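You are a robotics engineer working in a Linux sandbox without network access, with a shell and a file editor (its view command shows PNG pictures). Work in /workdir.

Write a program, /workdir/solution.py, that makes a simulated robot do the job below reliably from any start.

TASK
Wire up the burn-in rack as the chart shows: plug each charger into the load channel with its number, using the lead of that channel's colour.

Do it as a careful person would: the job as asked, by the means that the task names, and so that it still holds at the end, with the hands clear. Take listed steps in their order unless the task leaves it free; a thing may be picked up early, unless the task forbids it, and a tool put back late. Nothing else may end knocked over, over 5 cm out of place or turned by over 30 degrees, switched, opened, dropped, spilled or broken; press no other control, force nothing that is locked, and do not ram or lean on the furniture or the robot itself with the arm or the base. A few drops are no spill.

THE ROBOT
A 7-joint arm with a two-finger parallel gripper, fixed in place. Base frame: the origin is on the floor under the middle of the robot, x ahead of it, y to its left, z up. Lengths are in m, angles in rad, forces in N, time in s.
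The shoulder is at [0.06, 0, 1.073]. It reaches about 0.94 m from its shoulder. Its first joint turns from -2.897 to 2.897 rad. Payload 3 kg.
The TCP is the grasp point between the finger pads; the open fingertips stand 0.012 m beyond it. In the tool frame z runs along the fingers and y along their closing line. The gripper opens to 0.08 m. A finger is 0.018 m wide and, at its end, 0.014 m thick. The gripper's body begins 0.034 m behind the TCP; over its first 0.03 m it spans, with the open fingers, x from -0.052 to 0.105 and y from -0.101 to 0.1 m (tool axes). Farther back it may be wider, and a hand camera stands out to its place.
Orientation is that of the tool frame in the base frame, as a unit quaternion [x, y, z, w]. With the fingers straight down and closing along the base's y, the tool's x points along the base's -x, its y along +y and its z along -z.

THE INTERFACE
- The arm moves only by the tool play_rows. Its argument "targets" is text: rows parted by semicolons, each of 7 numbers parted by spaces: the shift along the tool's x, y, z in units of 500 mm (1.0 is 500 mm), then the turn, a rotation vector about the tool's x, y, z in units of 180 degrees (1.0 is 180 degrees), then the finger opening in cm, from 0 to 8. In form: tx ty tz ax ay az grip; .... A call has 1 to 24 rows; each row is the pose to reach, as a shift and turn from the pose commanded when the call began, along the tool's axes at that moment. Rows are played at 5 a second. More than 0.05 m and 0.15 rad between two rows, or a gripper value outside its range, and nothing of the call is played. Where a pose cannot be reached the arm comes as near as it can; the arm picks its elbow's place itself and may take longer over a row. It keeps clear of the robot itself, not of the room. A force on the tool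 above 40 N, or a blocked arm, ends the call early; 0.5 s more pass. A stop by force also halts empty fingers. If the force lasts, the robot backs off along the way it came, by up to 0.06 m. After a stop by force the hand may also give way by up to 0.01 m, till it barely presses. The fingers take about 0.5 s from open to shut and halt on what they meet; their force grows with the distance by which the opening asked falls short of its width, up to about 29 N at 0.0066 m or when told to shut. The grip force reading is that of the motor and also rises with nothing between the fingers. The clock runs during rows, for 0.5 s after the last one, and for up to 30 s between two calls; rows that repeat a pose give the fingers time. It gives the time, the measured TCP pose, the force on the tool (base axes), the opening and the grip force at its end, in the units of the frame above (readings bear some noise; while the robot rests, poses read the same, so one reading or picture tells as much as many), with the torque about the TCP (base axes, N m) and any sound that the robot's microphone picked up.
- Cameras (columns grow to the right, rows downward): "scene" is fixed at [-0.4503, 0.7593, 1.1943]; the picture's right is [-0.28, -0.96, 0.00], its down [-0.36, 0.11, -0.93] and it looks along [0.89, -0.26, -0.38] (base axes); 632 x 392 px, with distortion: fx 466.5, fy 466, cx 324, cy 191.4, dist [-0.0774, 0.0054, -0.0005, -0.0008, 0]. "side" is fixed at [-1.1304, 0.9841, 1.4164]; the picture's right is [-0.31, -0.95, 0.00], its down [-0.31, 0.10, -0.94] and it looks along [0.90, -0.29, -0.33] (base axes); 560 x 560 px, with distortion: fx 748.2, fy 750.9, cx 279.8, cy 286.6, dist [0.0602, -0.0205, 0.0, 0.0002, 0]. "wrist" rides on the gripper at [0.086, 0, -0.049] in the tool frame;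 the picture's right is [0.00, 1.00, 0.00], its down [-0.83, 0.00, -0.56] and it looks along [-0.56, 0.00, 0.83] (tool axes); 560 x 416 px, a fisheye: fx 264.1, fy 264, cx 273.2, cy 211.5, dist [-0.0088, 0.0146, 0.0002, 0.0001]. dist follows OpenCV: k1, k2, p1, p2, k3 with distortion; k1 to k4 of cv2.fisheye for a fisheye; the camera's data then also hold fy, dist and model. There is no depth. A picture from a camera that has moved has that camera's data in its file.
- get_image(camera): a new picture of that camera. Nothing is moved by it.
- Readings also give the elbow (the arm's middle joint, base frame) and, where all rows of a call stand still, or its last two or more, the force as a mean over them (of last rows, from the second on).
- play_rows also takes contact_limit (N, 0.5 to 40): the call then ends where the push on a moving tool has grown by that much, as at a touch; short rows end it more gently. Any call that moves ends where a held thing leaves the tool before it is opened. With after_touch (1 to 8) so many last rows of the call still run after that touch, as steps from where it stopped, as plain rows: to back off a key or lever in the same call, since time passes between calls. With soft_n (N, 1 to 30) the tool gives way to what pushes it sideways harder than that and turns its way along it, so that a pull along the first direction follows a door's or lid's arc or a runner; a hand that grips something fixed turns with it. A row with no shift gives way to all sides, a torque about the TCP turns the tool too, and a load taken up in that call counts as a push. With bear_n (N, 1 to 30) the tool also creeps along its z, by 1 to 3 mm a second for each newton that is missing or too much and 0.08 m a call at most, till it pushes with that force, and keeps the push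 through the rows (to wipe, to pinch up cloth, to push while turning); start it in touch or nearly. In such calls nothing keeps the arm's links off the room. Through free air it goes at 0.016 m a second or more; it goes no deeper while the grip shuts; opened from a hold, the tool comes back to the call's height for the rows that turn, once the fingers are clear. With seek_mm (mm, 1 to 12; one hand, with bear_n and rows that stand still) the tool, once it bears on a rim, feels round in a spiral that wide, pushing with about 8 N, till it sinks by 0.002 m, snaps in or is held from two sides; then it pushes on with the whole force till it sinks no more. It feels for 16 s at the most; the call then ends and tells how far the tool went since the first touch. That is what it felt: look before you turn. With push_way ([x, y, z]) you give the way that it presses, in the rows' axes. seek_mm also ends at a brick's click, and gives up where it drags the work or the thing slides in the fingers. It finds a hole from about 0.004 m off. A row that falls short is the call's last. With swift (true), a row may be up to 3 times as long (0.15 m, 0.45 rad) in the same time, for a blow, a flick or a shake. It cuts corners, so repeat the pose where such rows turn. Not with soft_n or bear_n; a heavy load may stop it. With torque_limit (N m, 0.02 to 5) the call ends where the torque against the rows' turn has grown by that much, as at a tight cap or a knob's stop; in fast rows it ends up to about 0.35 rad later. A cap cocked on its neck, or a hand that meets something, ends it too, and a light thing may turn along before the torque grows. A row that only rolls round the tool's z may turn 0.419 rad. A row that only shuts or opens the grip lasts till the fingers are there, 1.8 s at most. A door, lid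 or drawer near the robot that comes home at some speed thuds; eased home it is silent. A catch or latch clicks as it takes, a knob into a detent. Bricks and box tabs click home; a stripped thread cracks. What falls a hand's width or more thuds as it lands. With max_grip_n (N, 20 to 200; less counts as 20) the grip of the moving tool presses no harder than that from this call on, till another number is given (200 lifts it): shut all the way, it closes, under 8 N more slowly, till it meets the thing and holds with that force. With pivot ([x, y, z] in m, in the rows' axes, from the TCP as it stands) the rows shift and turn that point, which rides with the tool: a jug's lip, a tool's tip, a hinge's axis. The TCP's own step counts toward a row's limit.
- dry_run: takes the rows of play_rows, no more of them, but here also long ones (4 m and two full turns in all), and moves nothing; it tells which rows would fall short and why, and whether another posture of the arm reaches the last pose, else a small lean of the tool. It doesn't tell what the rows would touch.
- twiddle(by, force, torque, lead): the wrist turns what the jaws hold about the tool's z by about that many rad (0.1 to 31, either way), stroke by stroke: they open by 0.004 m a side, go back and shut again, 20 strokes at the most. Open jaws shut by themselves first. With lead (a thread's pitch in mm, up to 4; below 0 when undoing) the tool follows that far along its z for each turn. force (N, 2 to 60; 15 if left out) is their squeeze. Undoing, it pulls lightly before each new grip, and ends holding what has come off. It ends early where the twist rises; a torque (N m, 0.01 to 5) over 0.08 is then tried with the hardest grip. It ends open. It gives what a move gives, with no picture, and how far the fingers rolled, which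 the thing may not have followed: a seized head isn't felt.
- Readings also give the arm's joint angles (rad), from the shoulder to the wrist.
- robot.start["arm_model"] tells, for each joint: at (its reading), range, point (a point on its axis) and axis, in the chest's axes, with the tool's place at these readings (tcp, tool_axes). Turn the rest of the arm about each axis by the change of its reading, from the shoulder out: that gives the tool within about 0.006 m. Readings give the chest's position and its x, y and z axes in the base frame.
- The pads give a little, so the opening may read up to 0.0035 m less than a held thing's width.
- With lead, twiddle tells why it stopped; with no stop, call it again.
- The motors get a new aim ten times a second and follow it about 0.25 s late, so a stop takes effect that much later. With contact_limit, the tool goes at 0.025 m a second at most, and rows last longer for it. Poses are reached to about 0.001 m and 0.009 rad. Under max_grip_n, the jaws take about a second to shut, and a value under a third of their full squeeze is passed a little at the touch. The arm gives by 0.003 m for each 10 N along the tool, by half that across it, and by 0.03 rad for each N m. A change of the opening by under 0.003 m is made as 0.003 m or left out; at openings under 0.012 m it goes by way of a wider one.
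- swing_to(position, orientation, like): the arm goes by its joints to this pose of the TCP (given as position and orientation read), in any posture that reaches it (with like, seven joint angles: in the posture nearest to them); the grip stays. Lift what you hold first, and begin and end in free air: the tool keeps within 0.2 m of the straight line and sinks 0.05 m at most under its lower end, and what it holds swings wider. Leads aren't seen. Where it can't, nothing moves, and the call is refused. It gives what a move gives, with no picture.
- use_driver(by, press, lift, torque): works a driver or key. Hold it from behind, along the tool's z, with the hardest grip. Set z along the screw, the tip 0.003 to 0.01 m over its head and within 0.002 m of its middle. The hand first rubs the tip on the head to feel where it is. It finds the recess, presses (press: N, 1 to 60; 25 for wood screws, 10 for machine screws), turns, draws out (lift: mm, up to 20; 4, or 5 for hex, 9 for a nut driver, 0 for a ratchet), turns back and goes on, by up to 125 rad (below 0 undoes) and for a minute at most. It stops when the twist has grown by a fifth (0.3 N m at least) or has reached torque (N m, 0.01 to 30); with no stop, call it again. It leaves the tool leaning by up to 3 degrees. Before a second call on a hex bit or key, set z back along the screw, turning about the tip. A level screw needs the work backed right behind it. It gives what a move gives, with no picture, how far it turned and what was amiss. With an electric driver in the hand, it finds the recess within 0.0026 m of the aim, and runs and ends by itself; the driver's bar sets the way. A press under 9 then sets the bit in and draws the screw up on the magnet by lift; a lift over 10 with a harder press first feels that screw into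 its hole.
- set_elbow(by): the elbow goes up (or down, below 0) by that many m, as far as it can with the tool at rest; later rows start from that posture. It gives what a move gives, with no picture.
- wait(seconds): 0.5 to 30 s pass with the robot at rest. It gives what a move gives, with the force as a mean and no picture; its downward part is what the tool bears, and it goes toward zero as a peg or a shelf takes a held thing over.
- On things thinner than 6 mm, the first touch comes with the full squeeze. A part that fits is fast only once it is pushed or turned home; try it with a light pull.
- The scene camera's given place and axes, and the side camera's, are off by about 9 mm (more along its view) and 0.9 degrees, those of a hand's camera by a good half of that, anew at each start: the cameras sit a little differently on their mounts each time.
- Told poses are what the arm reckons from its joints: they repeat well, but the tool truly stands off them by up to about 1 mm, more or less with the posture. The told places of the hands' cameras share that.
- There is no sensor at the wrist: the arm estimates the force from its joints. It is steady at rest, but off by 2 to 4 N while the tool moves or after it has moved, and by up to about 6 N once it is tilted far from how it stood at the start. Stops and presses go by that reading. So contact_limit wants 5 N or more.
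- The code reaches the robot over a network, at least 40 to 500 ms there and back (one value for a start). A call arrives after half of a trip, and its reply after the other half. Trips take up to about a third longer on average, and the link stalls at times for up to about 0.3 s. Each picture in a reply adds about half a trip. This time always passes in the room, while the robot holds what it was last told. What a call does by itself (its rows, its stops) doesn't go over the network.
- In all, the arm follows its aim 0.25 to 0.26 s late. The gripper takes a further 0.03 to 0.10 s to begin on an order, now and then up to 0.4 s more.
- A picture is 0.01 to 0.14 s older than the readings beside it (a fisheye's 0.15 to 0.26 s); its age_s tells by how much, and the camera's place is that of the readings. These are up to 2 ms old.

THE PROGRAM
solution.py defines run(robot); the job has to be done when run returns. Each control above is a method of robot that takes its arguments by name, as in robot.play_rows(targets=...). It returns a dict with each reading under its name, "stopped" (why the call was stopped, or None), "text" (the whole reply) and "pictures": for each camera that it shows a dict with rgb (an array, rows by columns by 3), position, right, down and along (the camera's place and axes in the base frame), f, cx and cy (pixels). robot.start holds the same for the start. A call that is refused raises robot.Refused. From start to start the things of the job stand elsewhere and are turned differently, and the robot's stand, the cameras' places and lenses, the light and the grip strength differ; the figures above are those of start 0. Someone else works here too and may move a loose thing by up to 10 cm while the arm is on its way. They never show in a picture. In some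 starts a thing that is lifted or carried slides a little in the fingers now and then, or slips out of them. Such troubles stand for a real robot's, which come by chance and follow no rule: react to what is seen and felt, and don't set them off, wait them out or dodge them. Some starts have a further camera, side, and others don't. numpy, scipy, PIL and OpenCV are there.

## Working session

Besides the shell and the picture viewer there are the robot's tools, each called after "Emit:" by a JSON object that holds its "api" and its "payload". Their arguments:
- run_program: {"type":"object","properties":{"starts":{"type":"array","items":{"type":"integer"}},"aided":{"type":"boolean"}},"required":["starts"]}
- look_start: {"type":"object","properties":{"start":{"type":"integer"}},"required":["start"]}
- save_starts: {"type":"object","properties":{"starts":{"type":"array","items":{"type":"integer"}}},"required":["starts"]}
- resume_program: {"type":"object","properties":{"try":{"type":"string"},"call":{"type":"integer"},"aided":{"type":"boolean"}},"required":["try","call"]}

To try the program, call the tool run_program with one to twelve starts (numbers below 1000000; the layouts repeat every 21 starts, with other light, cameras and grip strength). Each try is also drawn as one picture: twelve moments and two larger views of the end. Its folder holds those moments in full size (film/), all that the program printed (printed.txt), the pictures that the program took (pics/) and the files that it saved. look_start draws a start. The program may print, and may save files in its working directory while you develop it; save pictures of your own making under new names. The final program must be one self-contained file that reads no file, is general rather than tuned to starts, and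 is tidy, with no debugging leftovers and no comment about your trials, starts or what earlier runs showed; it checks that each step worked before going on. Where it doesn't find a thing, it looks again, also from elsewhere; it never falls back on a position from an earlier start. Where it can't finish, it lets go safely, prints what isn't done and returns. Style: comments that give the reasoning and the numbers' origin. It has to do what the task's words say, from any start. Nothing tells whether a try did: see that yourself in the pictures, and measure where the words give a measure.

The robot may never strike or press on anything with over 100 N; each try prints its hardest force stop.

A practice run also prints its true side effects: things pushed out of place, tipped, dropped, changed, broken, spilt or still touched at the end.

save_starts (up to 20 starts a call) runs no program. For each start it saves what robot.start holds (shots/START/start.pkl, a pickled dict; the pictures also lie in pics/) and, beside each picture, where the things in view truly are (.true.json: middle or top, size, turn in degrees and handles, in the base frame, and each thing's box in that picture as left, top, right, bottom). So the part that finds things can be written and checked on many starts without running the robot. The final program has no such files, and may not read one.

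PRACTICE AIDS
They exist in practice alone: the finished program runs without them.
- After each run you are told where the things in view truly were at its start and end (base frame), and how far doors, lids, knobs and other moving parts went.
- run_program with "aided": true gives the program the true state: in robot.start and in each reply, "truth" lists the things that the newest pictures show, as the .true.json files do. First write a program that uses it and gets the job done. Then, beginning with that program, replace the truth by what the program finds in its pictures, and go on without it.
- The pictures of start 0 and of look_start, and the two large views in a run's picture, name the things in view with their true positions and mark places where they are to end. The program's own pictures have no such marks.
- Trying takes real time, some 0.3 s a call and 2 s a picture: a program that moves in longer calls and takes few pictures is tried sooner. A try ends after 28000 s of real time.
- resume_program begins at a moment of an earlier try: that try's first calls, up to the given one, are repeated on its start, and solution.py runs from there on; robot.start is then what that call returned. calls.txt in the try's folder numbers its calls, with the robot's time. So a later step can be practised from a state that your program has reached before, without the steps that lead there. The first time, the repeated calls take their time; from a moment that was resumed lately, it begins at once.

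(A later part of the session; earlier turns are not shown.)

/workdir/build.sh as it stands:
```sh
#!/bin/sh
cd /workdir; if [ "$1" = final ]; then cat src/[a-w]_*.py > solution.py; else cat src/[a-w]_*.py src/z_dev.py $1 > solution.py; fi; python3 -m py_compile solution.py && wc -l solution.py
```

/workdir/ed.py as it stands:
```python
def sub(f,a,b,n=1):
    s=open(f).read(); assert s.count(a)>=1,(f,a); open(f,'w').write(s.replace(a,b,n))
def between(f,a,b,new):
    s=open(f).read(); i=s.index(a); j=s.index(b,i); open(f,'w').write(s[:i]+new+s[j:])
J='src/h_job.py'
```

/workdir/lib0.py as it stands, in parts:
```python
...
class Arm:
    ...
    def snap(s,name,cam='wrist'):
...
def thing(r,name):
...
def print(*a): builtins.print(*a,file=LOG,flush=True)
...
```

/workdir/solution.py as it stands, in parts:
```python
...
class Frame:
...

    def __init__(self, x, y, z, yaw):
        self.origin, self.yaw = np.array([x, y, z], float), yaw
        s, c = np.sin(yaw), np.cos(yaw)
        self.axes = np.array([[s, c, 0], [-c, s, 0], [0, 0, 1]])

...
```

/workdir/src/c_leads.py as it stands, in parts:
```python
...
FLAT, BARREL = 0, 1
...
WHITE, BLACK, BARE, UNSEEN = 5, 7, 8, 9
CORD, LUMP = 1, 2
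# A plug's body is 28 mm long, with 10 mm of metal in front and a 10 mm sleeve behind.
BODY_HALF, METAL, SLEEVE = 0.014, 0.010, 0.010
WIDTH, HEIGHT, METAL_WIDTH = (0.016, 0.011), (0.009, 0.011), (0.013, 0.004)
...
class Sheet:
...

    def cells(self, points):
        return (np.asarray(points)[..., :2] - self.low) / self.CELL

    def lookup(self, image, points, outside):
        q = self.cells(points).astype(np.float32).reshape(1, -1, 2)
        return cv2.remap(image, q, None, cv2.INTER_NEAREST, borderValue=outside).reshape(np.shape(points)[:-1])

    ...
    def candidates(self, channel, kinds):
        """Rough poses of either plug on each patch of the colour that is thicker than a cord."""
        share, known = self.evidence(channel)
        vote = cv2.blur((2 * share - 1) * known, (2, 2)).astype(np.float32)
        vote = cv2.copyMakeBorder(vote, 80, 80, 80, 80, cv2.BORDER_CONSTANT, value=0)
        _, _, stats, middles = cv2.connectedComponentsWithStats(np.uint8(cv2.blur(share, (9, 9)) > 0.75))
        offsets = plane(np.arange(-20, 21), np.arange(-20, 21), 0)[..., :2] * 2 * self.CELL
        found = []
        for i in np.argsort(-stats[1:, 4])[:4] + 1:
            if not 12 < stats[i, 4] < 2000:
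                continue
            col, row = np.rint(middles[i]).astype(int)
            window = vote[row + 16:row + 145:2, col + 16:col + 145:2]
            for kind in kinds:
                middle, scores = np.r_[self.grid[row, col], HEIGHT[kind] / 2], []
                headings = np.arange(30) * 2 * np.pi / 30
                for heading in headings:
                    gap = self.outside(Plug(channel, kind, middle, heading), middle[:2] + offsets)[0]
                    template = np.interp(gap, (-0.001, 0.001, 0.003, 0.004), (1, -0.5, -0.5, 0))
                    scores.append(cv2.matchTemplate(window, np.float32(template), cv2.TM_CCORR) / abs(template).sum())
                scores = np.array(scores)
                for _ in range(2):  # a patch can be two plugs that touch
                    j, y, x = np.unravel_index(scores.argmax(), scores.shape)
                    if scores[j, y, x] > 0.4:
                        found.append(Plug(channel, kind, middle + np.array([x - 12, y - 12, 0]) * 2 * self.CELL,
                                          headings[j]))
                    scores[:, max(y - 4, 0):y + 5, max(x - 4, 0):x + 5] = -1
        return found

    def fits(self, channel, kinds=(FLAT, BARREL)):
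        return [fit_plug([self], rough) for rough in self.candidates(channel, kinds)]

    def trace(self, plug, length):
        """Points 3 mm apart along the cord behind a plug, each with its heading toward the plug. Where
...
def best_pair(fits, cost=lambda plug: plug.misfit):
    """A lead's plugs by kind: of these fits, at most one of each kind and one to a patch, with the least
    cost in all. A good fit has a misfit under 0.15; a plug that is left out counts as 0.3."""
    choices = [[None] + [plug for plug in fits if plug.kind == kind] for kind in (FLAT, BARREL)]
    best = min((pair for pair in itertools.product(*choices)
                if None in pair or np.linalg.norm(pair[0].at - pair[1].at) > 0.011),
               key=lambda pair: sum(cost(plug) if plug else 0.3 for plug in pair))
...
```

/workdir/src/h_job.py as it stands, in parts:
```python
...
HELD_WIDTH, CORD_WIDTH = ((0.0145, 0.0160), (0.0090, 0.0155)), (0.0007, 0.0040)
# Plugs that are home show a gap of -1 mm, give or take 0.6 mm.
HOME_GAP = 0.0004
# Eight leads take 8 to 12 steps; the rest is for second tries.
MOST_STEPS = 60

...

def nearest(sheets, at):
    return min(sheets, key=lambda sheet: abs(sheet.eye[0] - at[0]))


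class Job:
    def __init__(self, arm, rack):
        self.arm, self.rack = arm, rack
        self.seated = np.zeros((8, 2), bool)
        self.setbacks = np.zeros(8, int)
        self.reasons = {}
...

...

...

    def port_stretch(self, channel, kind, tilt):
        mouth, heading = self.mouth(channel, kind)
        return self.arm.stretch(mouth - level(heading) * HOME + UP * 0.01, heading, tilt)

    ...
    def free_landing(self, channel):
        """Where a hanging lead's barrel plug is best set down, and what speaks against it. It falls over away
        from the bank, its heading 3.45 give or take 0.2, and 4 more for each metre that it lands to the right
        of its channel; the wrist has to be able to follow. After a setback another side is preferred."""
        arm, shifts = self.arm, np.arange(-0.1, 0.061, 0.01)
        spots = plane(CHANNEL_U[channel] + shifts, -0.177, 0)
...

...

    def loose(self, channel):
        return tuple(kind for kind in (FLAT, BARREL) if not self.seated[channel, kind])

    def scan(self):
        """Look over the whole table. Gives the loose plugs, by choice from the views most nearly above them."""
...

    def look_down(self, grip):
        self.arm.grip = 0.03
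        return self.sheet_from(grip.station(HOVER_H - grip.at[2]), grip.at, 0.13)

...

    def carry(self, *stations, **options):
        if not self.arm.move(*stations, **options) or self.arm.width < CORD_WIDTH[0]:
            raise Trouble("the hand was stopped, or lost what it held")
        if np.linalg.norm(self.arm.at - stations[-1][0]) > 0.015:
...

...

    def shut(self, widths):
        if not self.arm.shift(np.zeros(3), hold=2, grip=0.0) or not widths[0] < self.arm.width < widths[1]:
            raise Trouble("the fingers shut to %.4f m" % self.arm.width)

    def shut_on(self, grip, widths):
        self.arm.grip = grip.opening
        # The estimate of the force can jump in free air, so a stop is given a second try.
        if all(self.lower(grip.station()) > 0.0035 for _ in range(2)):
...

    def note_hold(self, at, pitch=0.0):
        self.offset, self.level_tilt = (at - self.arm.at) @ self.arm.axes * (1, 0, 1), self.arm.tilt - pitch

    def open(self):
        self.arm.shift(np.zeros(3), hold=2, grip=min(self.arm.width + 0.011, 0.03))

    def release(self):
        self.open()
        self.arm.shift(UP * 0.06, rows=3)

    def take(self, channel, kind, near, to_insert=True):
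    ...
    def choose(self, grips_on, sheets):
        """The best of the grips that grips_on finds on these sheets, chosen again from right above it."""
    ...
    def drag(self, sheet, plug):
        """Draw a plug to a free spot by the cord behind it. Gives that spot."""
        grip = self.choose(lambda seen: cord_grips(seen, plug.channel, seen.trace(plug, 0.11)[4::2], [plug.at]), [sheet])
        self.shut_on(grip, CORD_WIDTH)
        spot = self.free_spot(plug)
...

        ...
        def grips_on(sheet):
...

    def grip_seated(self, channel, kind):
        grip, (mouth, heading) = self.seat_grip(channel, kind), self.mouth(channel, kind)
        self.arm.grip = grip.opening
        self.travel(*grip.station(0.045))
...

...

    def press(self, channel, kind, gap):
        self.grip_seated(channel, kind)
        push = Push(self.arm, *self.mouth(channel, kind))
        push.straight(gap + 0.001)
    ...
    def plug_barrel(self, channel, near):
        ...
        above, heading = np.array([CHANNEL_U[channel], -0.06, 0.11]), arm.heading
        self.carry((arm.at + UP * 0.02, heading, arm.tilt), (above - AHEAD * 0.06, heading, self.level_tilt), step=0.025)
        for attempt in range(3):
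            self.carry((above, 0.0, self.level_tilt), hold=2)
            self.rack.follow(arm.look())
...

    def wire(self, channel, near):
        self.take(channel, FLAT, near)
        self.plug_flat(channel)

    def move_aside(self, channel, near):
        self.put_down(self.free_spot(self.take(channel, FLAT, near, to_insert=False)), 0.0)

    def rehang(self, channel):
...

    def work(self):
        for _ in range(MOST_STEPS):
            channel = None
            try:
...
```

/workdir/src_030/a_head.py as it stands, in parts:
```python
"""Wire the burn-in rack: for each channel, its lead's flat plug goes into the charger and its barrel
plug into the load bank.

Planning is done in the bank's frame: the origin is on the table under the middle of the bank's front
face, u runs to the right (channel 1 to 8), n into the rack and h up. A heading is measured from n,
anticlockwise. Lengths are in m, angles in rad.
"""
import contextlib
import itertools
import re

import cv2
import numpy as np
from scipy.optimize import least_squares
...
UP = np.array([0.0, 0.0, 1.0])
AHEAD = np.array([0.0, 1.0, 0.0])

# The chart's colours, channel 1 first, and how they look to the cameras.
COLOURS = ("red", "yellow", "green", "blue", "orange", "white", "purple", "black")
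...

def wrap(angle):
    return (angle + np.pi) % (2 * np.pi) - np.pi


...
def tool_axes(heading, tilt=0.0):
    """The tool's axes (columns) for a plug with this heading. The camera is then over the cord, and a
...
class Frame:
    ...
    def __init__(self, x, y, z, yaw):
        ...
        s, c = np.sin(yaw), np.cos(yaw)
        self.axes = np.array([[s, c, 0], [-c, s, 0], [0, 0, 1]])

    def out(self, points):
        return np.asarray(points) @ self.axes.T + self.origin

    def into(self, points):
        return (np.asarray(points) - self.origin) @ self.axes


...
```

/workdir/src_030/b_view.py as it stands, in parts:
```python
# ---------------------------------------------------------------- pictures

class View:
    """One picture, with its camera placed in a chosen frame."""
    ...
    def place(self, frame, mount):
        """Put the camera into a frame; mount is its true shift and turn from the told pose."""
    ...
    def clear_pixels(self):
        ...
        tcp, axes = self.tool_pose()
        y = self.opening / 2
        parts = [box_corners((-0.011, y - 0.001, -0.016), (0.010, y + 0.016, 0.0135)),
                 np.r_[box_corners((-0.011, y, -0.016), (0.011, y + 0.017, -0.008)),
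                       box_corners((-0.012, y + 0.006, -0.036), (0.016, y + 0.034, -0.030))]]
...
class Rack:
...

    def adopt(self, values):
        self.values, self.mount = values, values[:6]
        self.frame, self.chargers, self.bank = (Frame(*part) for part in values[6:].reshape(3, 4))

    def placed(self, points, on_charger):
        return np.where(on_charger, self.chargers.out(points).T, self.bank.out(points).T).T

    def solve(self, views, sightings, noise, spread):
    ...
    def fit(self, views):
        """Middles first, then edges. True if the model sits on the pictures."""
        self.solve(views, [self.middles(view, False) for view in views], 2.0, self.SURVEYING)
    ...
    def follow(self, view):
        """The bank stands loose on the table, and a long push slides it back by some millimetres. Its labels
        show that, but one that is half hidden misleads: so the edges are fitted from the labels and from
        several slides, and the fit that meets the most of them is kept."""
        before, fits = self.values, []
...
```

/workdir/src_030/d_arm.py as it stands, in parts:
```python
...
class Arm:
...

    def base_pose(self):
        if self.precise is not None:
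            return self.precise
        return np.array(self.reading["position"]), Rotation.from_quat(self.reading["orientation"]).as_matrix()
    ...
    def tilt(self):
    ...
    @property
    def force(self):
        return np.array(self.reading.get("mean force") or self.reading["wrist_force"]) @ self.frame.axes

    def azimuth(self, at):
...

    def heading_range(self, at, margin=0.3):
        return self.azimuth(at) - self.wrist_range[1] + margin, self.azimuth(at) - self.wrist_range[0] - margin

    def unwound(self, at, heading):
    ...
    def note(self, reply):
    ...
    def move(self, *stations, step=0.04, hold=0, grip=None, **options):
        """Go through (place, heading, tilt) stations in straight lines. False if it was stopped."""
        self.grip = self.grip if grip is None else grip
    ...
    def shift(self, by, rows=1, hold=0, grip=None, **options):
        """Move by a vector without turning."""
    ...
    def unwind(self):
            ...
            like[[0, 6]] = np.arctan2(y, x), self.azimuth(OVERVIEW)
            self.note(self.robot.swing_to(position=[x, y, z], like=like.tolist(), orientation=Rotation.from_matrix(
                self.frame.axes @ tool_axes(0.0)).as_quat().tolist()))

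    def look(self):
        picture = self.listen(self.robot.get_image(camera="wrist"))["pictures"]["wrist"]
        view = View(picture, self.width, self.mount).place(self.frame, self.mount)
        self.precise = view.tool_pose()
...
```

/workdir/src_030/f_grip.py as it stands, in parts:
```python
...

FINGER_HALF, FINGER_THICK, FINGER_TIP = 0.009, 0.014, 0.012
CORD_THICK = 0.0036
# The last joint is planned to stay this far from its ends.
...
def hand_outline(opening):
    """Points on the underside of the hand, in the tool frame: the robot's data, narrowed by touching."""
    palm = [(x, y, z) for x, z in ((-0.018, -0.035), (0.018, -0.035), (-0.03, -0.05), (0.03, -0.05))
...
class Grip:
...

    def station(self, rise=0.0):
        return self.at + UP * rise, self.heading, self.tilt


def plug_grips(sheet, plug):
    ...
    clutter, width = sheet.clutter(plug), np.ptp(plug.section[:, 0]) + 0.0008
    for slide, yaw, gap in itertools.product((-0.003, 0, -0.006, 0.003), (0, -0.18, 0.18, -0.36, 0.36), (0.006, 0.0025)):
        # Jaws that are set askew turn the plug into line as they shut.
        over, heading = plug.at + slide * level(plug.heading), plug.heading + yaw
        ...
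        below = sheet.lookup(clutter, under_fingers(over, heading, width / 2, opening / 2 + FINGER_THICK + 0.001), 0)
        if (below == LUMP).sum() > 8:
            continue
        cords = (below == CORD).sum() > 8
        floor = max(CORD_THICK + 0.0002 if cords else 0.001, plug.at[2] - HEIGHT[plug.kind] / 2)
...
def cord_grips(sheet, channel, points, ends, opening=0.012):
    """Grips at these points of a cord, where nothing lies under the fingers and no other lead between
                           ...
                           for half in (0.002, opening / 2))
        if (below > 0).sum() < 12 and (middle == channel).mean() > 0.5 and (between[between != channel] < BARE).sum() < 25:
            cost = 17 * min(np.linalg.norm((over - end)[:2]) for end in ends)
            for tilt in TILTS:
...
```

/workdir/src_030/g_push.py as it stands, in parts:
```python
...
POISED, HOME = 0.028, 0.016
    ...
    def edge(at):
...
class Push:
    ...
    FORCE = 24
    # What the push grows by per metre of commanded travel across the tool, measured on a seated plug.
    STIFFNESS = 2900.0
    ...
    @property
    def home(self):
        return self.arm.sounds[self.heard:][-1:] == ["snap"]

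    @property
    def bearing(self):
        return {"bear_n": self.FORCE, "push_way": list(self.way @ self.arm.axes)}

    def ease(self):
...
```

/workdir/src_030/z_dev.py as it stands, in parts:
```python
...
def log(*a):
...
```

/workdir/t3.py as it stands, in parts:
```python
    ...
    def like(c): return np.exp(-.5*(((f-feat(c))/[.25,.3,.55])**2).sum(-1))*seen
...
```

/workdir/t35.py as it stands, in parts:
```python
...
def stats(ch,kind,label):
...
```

View /workdir/v/a.png

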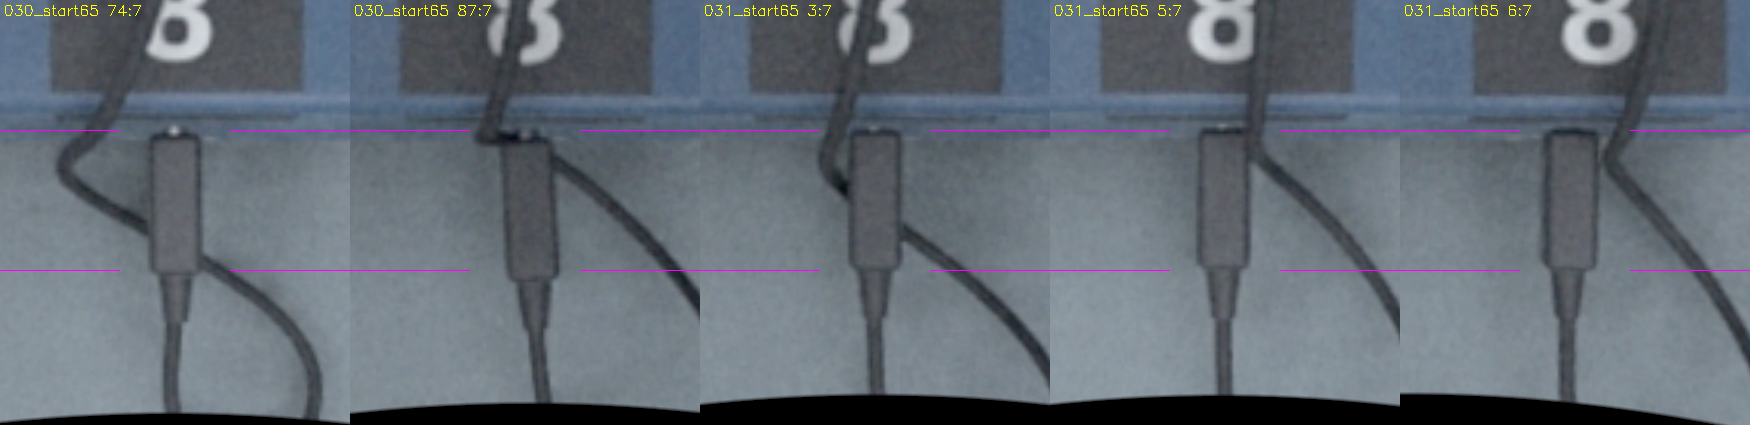

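```bash
cd /workdir && cat > t45.py <<'E'
import re,glob,sys
out=[]
for d in sorted(sum([glob.glob(a) for a in sys.argv[1:]],[])):
    L=open(d+'/log.txt').read().split('\n'); ins=False
    for i,l in enumerate(L):
        m=re.search(r'look w(\d+)',l)
        if m: w=int(m.group(1))
        if '> inspect' in l: ins=True
        if '> scan' in l: ins=False
        m=re.search(r'> gap S (\d) 1',l)
        if m and not ins:
            g=float(L[i+1].split()[-1])
            if 0.0004<g<0.0016: out+= [d,'%d:%s'%(w,m.group(1))]; print(d,w,m.group(1),g,file=sys.stderr)
print(*out)
E
python3 t44.py $(python3 t45.py 'runs/029_*' 'runs/030_*'); python3 -c "
import cv2; a=cv2.imread('/workdir/v/a.png'); cv2.imwrite('/workdir/v/a.png',cv2.resize(a,None,fx=0.75,fy=0.75,interpolation=cv2.INTER_AREA))"
```

```text
runs/029_start52 24 1 0.0005
runs/029_start52 26 1 0.0005
runs/029_start54 60 1 0.001
runs/029_start59 103 7 0.0005
runs/029_start60 34 6 0.0005
runs/029_start61 101 0 0.0005
runs/030_start65 74 7 0.001
runs/030_start69 90 7 0.0005
runs/030_start71 34 7 0.0005
runs/030_start72 41 3 0.0005
runs/030_start72 67 2 0.0005
```

View /workdir/v/a.png

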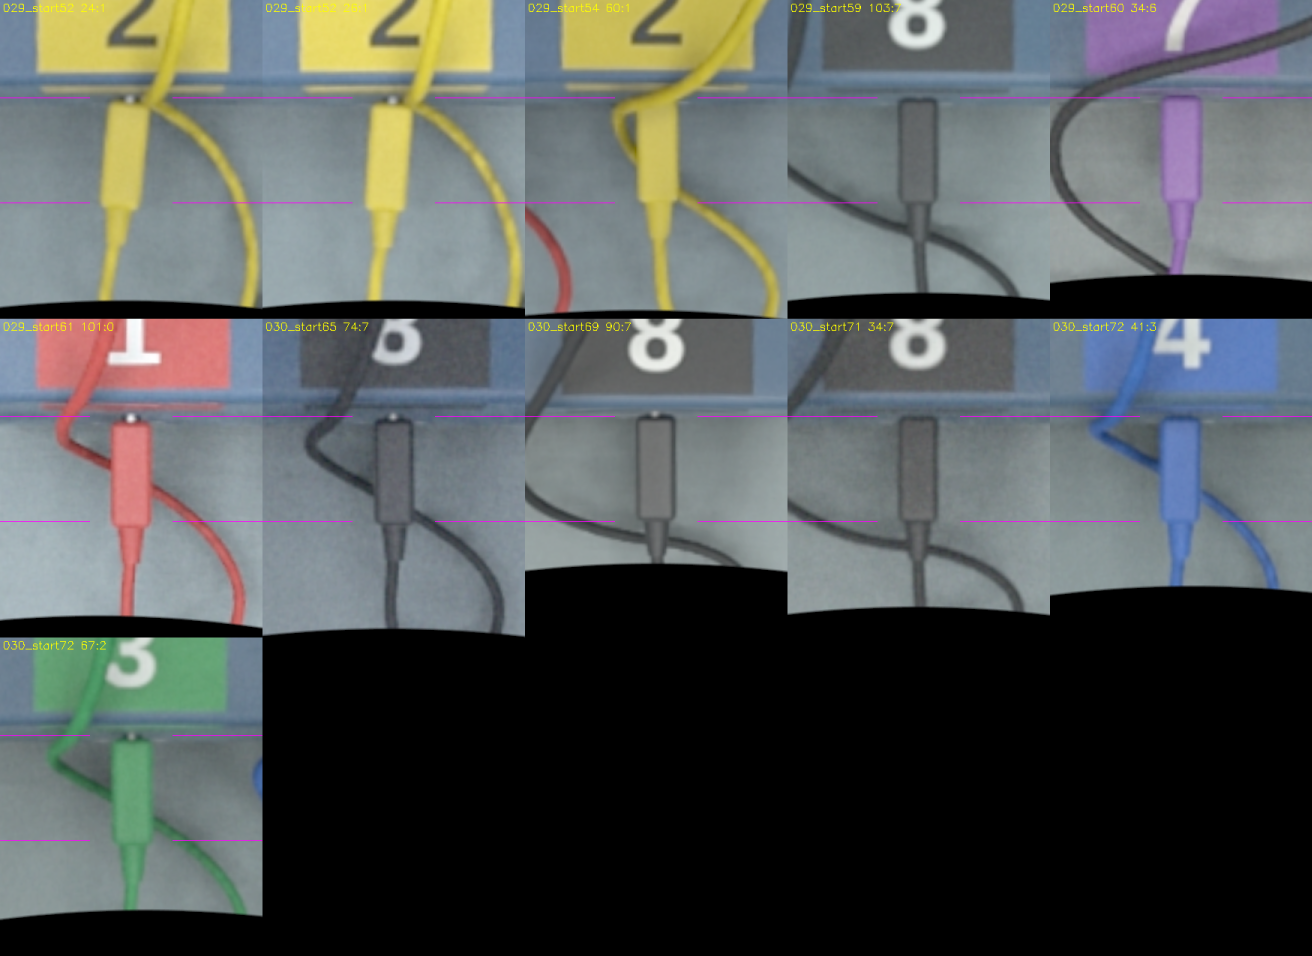

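```bash
cd /workdir && ./build.sh final && cat > lint.py <<'E'
import ast,re,collections
s=open('solution.py').read(); L=s.split('\n')
for i,l in enumerate(L):
    if len(l)>120: print('long',i+1,len(l),l.strip()[:70])
    if l!=l.rstrip(): print('space',i+1)
t=ast.parse(s); words=collections.Counter(re.findall(r'\w+',re.sub(r'#.*','',s)))
for n in ast.walk(t):
    name=getattr(n,'name',None) or (n.id if isinstance(n,ast.Name) and isinstance(n.ctx,ast.Store) else n.attr if isinstance(n,ast.Attribute) and isinstance(n.ctx,ast.Store) else n.arg if isinstance(n,ast.arg) else None)
    if name and words[name]<2: print('unused',name,n.lineno)
for f in ast.walk(t):
    if isinstance(f,ast.FunctionDef):
        st={n.id for n in ast.walk(f) if isinstance(n,ast.Name) and isinstance(n.ctx,ast.Store)}|{a.arg for a in f.args.args}
        ld={n.id for n in ast.walk(f) if isinstance(n,ast.Name) and isinstance(n.ctx,ast.Load)}
        if st-ld-{'_'}: print('local',f.name,st-ld-{'_'})
print('no docstring:',[f.name for f in ast.walk(t) if isinstance(f,(ast.FunctionDef,ast.ClassDef)) and not ast.get_docstring(f) and f.name!='__init__'])
for m in re.finditer(r'\n{4,}',s): print('blank',s[:m.start()].count('\n'))
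for m in re.finditer(r'[^\n]\n{1,2}(# -----|def |class )',s): print('tight',s[:m.start()].count('\n')+1,m.group(1))
E
python3 lint.py
```

```text
1501 solution.py
long 862 121 for slide, yaw, gap in itertools.product((-0.003, 0, -0.006, 0.003), (
long 885 123 if (below > 0).sum() < 12 and (middle == channel).mean() > 0.5 and (be
long 1244 121 grip = self.choose(lambda seen: cord_grips(seen, plug.channel, seen.tr
long 1388 121 self.carry((arm.at + UP * 0.02, heading, arm.tilt), (above - AHEAD * 0
unused run 1489
unused numpy 13
no docstring: ['wrap', 'box_corners', 'disc', 'nearest', 'Job', 'run', 'out', 'into', 'quad', 'adopt', 'placed', 'cells', 'lookup', 'fits', 'posed', 'fills', 'misses', 'base_pose', 'at', 'axes', 'tilt', 'width', 'force', 'heading_range', 'note', 'look', 'station', 'edge', 'home', 'bearing', 'port_stretch', 'sheet_from', 'loose', 'look_down', 'gap', 'carry', 'shut', 'shut_on', 'note_hold', 'open', 'release', 'grip_seated', 'unplug', 'press', 'wire', 'move_aside', 'work', 'at', 'misses', 'spread', 'grips_on']
tight 82 class 
tight 171 def 
```

```bash
cd /workdir && python3 - <<'E'
exec(open('ed.py').read())
A,B,C,D,E,F,G=('src/%s.py'%n for n in 'a_head b_view c_leads d_arm e_survey f_grip g_push'.split())

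between(A,'"""Wire','import contextlib','''"""Wire the burn-in rack: for each channel, its lead's flat plug goes into the charger and its barrel
plug into the load bank.

The hand camera first measures the rack, and with it its own mount. Then, lead by lead, the table is
scanned, the flat plug is gripped and plugged in, and the barrel plug is picked up where that leaves it.
A plug counts as home when it has been heard to snap; at the end each one is looked at as well. A step
that fails is let go of, and the next one is planned from a new scan.

Planning is done in the bank's frame: the origin is on the table under the middle of the bank's front
face, u runs to the right (channel 1 to 8), n into the rack and h up. A heading is measured from n,
anticlockwise. Lengths are in m, angles in rad.
"""
''')
sub(A,"# The chart's colours, channel 1 first, and how they look to the cameras.","# The chart's colours, channel 1 first, and how the bank's labels and its navy case look to the cameras.")
sub(A,'''        self.axes = np.array([[s, c, 0], [-c, s, 0], [0, 0, 1]])

    def out(self, points):
''','''        self.axes = np.array([[s, c, 0], [-c, s, 0], [0, 0, 1]])

    def out(self, points):
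        """From this frame to the parent."""
''')
sub(A,'''    def into(self, points):
''','''    def into(self, points):
        """From the parent to this frame."""
''')
sub(A,'''def wrap(angle):
''','''def wrap(angle):
    """The same angle between -pi and pi."""
''')

sub(B,"# ---------------------------------------------------------------- pictures\n\nclass","# ---------------------------------------------------------------- pictures\n\nclass")
sub(B,'''        y = self.opening / 2
        parts''','''        y = self.opening / 2
        # A finger and its linkage in the tool frame, as large as they stand in the picture; then the palm's edge.
        parts''')
sub(B,'''    def adopt(self, values):
''','''    def adopt(self, values):
        """values: the mount's shift and turn; then x, y, z and yaw of the frame, the chargers and the bank."""
''')
sub(B,'''    def placed(self, points, on_charger):
''','''    def placed(self, points, on_charger):
        """Points of the bank's and the chargers' models in the frame."""
''')
sub(B,'''        """Middles first, then edges. True if the model sits on the pictures."""''','''        """Middles first, then edges. True if the model sits on the pictures: most edges within a third of a
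        pixel, and each port's twelve found once or more."""''')
sub(B,'''        several slides, and the fit that meets the most of them is kept."""''','''        several slides, and the fit that meets the most of them is kept. Fewer than a label and its strip
        have (32) could be met by chance, so clearly more are needed."""''')

sub(C,'''# A plug's body is 28 mm long, with 10 mm of metal in front and a 10 mm sleeve behind.
''','''# Measured in hand-camera pictures: a plug's body is 28 mm long, with 10 mm of metal in front and a 10 mm
# sleeve behind. Pairs of values are for the flat and the barrel plug.
''')
sub(C,'''    def cells(self, points):
''','''    def cells(self, points):
        """Column and row of points of the sheet."""
''')
sub(C,'''    def lookup(self, image, points, outside):
''','''    def lookup(self, image, points, outside):
        """A map's values at points; outside stands for those beyond the sheet."""
''')
sub(C,'''    def fits(self, channel, kinds=(FLAT, BARREL)):
''','''    def fits(self, channel, kinds=(FLAT, BARREL)):
        """Every plug that a patch of this lead's colour could be, each with its misfit."""
''')
sub(C,'''            if not 12 < stats[i, 4] < 2000:
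''','''            if not 12 < stats[i, 4] < 2000:  # a speck, or more than four plugs' area
''')
sub(C,'''    cost in all. A good fit has a misfit under 0.15; a plug that is left out counts as 0.3."""''','''    cost in all. A plug that is left out counts as 0.3: with a third of its area wrong, a fit is no plug."""''')

sub(D,'''    def base_pose(self):
''','''    def base_pose(self):
        """The TCP and the tool's axes in the base frame; from the last picture, if nothing has moved since."""
''')
sub(D,'''    def heading_range(self, at, margin=0.3):
''','''    def heading_range(self, at, margin=0.3):
        """The headings over a point that keep the last joint this far from its ends."""
''')
sub(D,'''    def force(self):
''','''    def force(self):
        """On the tool; the mean at rest, where the reading has one."""
''')
sub(D,'''        """Go through (place, heading, tilt) stations in straight lines. False if it was stopped."""''','''        """Go through (place, heading, tilt) stations in straight lines, in rows a little under the limits of
        0.05 m and 0.15 rad; hold repeats the last row. False if it was stopped."""''')
between(D,"            self.note(self.robot.swing_to(","    def look(self)",'''            orientation = Rotation.from_matrix(self.frame.axes @ tool_axes(0.0)).as_quat().tolist()
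            with contextlib.suppress(self.robot.Refused):  # the work can go on in the old posture
                self.note(self.robot.swing_to(position=[x, y, z], orientation=orientation, like=like.tolist()))

''')
sub(D,'''    def look(self):
''','''    def look(self):
        """A picture from the hand camera, placed in the frame."""
''')

sub(F,'''FINGER_HALF, FINGER_THICK, FINGER_TIP = 0.009, 0.014, 0.012
CORD_THICK''','''# The fingers' sizes are from the robot's data, the cord's from the pictures.
FINGER_HALF, FINGER_THICK, FINGER_TIP = 0.009, 0.014, 0.012
CORD_THICK''')
sub(F,'''in the tool frame: the robot's data, narrowed by touching."""''','''in the tool frame. The robot's data give one box round it all,
    but near the fingers the hand is slimmer than that."""''')
sub(F,'''    for slide, yaw, gap in itertools.product((-0.003, 0, -0.006, 0.003), (0, -0.18, 0.18, -0.36, 0.36), (0.006, 0.0025)):
''','''    slides, yaws, gaps = (-0.003, 0, -0.006, 0.003), (0, -0.18, 0.18, -0.36, 0.36), (0.006, 0.0025)
    for slide, yaw, gap in itertools.product(slides, yaws, gaps):
''')
sub(F,'''        if (below == LUMP).sum() > 8:
            continue
''','''        if (below == LUMP).sum() > 8:  # a few square millimetres are the picture's noise
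            continue
        # Over a cord the fingertips stop just above it, which still leaves them half of the plug's height.
''')
sub(F,'''        if (below > 0).sum() < 12 and (middle == channel).mean() > 0.5 and (between[between != channel] < BARE).sum() < 25:
''','''        strangers = (between != channel) & (between < BARE)
        if (below > 0).sum() < 12 and (middle == channel).mean() > 0.5 and strangers.sum() < 25:
''')
sub(F,'''    def station(self, rise=0.0):
''','''    def station(self, rise=0.0):
        """Place, heading and tilt of the hand, this far above the grip."""
''')

sub(G,'''    def home(self):
''','''    def home(self):
        """Whether the last thing heard since the plug was poised is a snap."""
''')
sub(G,'''    def bearing(self):
''','''    def bearing(self):
        """The options of play_rows that keep up the push."""
''')
sub(G,'''    # What the push grows by per metre of commanded travel across the tool, measured on a seated plug.''','''    # What the push grows by per metre of commanded travel: the give of the arm, its wrist and the pads together.''')

sub(J,'''# Plugs that are home show a gap of -1 mm, give or take 0.6 mm.
''','''# HOME lies 1 mm short of a plug's stop, and a pinched cord holds a plug 1.5 mm or more off it.
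''')
sub(J,'''# Eight leads take 8 to 12 steps; the rest is for second tries.
''','''# A step wires one lead or moves one aside; this allows for five more tries of each.
''')
sub(J,'''def nearest(sheets, at):
''','''def nearest(sheets, at):
    """The sheet that was taken most nearly from above a point."""
''')
sub(J,'''class Job:
''','''class Job:
    """Which plugs are home, how often each lead has failed, and the steps that get the rest done."""

''')
sub(J,'''    def port_stretch(self, channel, kind, tilt):
''','''    def port_stretch(self, channel, kind, tilt):
        """The arm's stretch with a plug held home at this tilt."""
''')
sub(J,'''        """Where a hanging lead's barrel plug is best set down, and what speaks against it. It falls over away
        from the bank, its heading 3.45 give or take 0.2, and 4 more for each metre that it lands to the right
        of its channel; the wrist has to be able to follow. After a setback another side is preferred."""''','''        """Where a hanging lead's barrel plug is best set down, and what speaks against it. The plug falls over
        away from its charger: the cord's twist turns it 0.3 past a half turn, and a sideways shift adds its
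        angle over the cord's 0.25 m. The wrist has to be able to follow. After a setback the choice differs."""''')
sub(J,'''    def loose(self, channel):
''','''    def loose(self, channel):
        """The kinds of this lead's plugs that aren't home."""
''')
sub(J,'''    def look_down(self, grip):
''','''    def look_down(self, grip):
        """A sheet from right above a grip, with the fingers far enough apart to show what is to be gripped."""
''')
sub(J,'''    def carry(self, *stations, **options):
''','''    def carry(self, *stations, **options):
        """Move, and check that the hand got there and hasn't shut on nothing."""
''')
sub(J,'''    def shut(self, widths):
''','''    def shut(self, widths):
        """Shut the fingers; their opening tells whether they have the right thing."""
''')
sub(J,'''    def shut_on(self, grip, widths):
''','''    def shut_on(self, grip, widths):
        """Go down to a grip and shut the fingers. A miss of more than a cord's thickness is an obstacle."""
''')
sub(J,'''    def note_hold(self, at, pitch=0.0):
''','''    def note_hold(self, at, pitch=0.0):
        """Note where the plug that lay there sits in the fingers; sideways, they have centred it."""
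''')
sub(J,'''    def open(self):
        self.arm.shift(np.zeros(3), hold=2, grip=min(self.arm.width + 0.011, 0.03))

    def release(self):
        self.open()
''','''    def release(self):
        """Open no wider than need be, for the neighbours' sake, and leave upward."""
        self.arm.shift(np.zeros(3), hold=2, grip=min(self.arm.width + 0.011, 0.03))
''')
sub(J,'''        grip = self.choose(lambda seen: cord_grips(seen, plug.channel, seen.trace(plug, 0.11)[4::2], [plug.at]), [sheet])
''','''        def grips_on(seen):
            return cord_grips(seen, plug.channel, seen.trace(plug, 0.11)[4::2], [plug.at])

        grip = self.choose(grips_on, [sheet])
''')
sub(J,'''    def grip_seated(self, channel, kind):
''','''    def grip_seated(self, channel, kind):
        """Grip a plug in its port. If the fingers find none there, it counts as loose again."""
''')
sub(J,'''    def press(self, channel, kind, gap):
''','''    def press(self, channel, kind, gap):
        """Push a plug that stands out by this gap the rest of the way."""
''')
sub(J,'''        self.carry((arm.at + UP * 0.02, heading, arm.tilt), (above - AHEAD * 0.06, heading, self.level_tilt), step=0.025)
''','''        self.carry((arm.at + UP * 0.02, heading, arm.tilt), (above - AHEAD * 0.06, heading, self.level_tilt),
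                   step=0.025)
''')
sub(J,'''    def wire(self, channel, near):
''','''    def wire(self, channel, near):
        """Both ends of a lead whose flat plug lies near this place."""
''')
sub(J,'''    def move_aside(self, channel, near):
''','''    def move_aside(self, channel, near):
        """For a flat plug that lies where another lead's cord is going to end up."""
''')
sub(J,'''    def work(self):
''','''    def work(self):
        """Take steps till all is wired and inspected. A pop may mean that a plug has been pulled out."""
''')
E
grep -n "self.open()\|\.open(" src/*.py; ./build.sh final; python3 lint.py; head -c 300 src/b_view.py; tail -c 200 src/a_head.py | cat -A | tail -5
```

```text
1549 solution.py
unused run 1537
unused numpy 18
no docstring: ['box_corners', 'disc', 'run', 'quad', 'posed', 'fills', 'misses', 'at', 'axes', 'tilt', 'width', 'note', 'edge', 'sheet_from', 'gap', 'unplug', 'at', 'misses', 'spread', 'grips_on', 'grips_on']
tight 90 class 
tight 180 def 
# ---------------------------------------------------------------- pictures

class View:
    """One picture, with its camera placed in a chosen frame."""

    # The hand camera's told place and axes (rows: right, down, along) in the tool frame.
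    MOUNT_AT = np.array([0.086, 0.0, -0.049])
    MOUNT$
def box_corners(low, high):$
    return np.array(list(itertools.product(*zip(low, high))), float)$
$
$
```

```bash
cd /workdir && python3 - <<'E'
exec(open('ed.py').read())
between(J,'''        """Where a hanging lead's barrel''','''        arm, shifts =''','''        """Where a hanging lead's barrel plug is best set down, and what speaks against it. The plug falls over
        away from its charger, 0.25 m off: its heading is about 3.45 in line with the channel, and a shift to
        the side adds its angle. The wrist has to be able to follow. After a setback the choice differs."""
''')
sub('src/b_view.py','''the most of them is kept. Fewer than a label and its strip
        have (32) could be met by chance, so clearly more are needed."""''','''the most of them is kept, if that is more than one channel
        has (40)."""''')
E
./build.sh
```

```text
1635 solution.py
```

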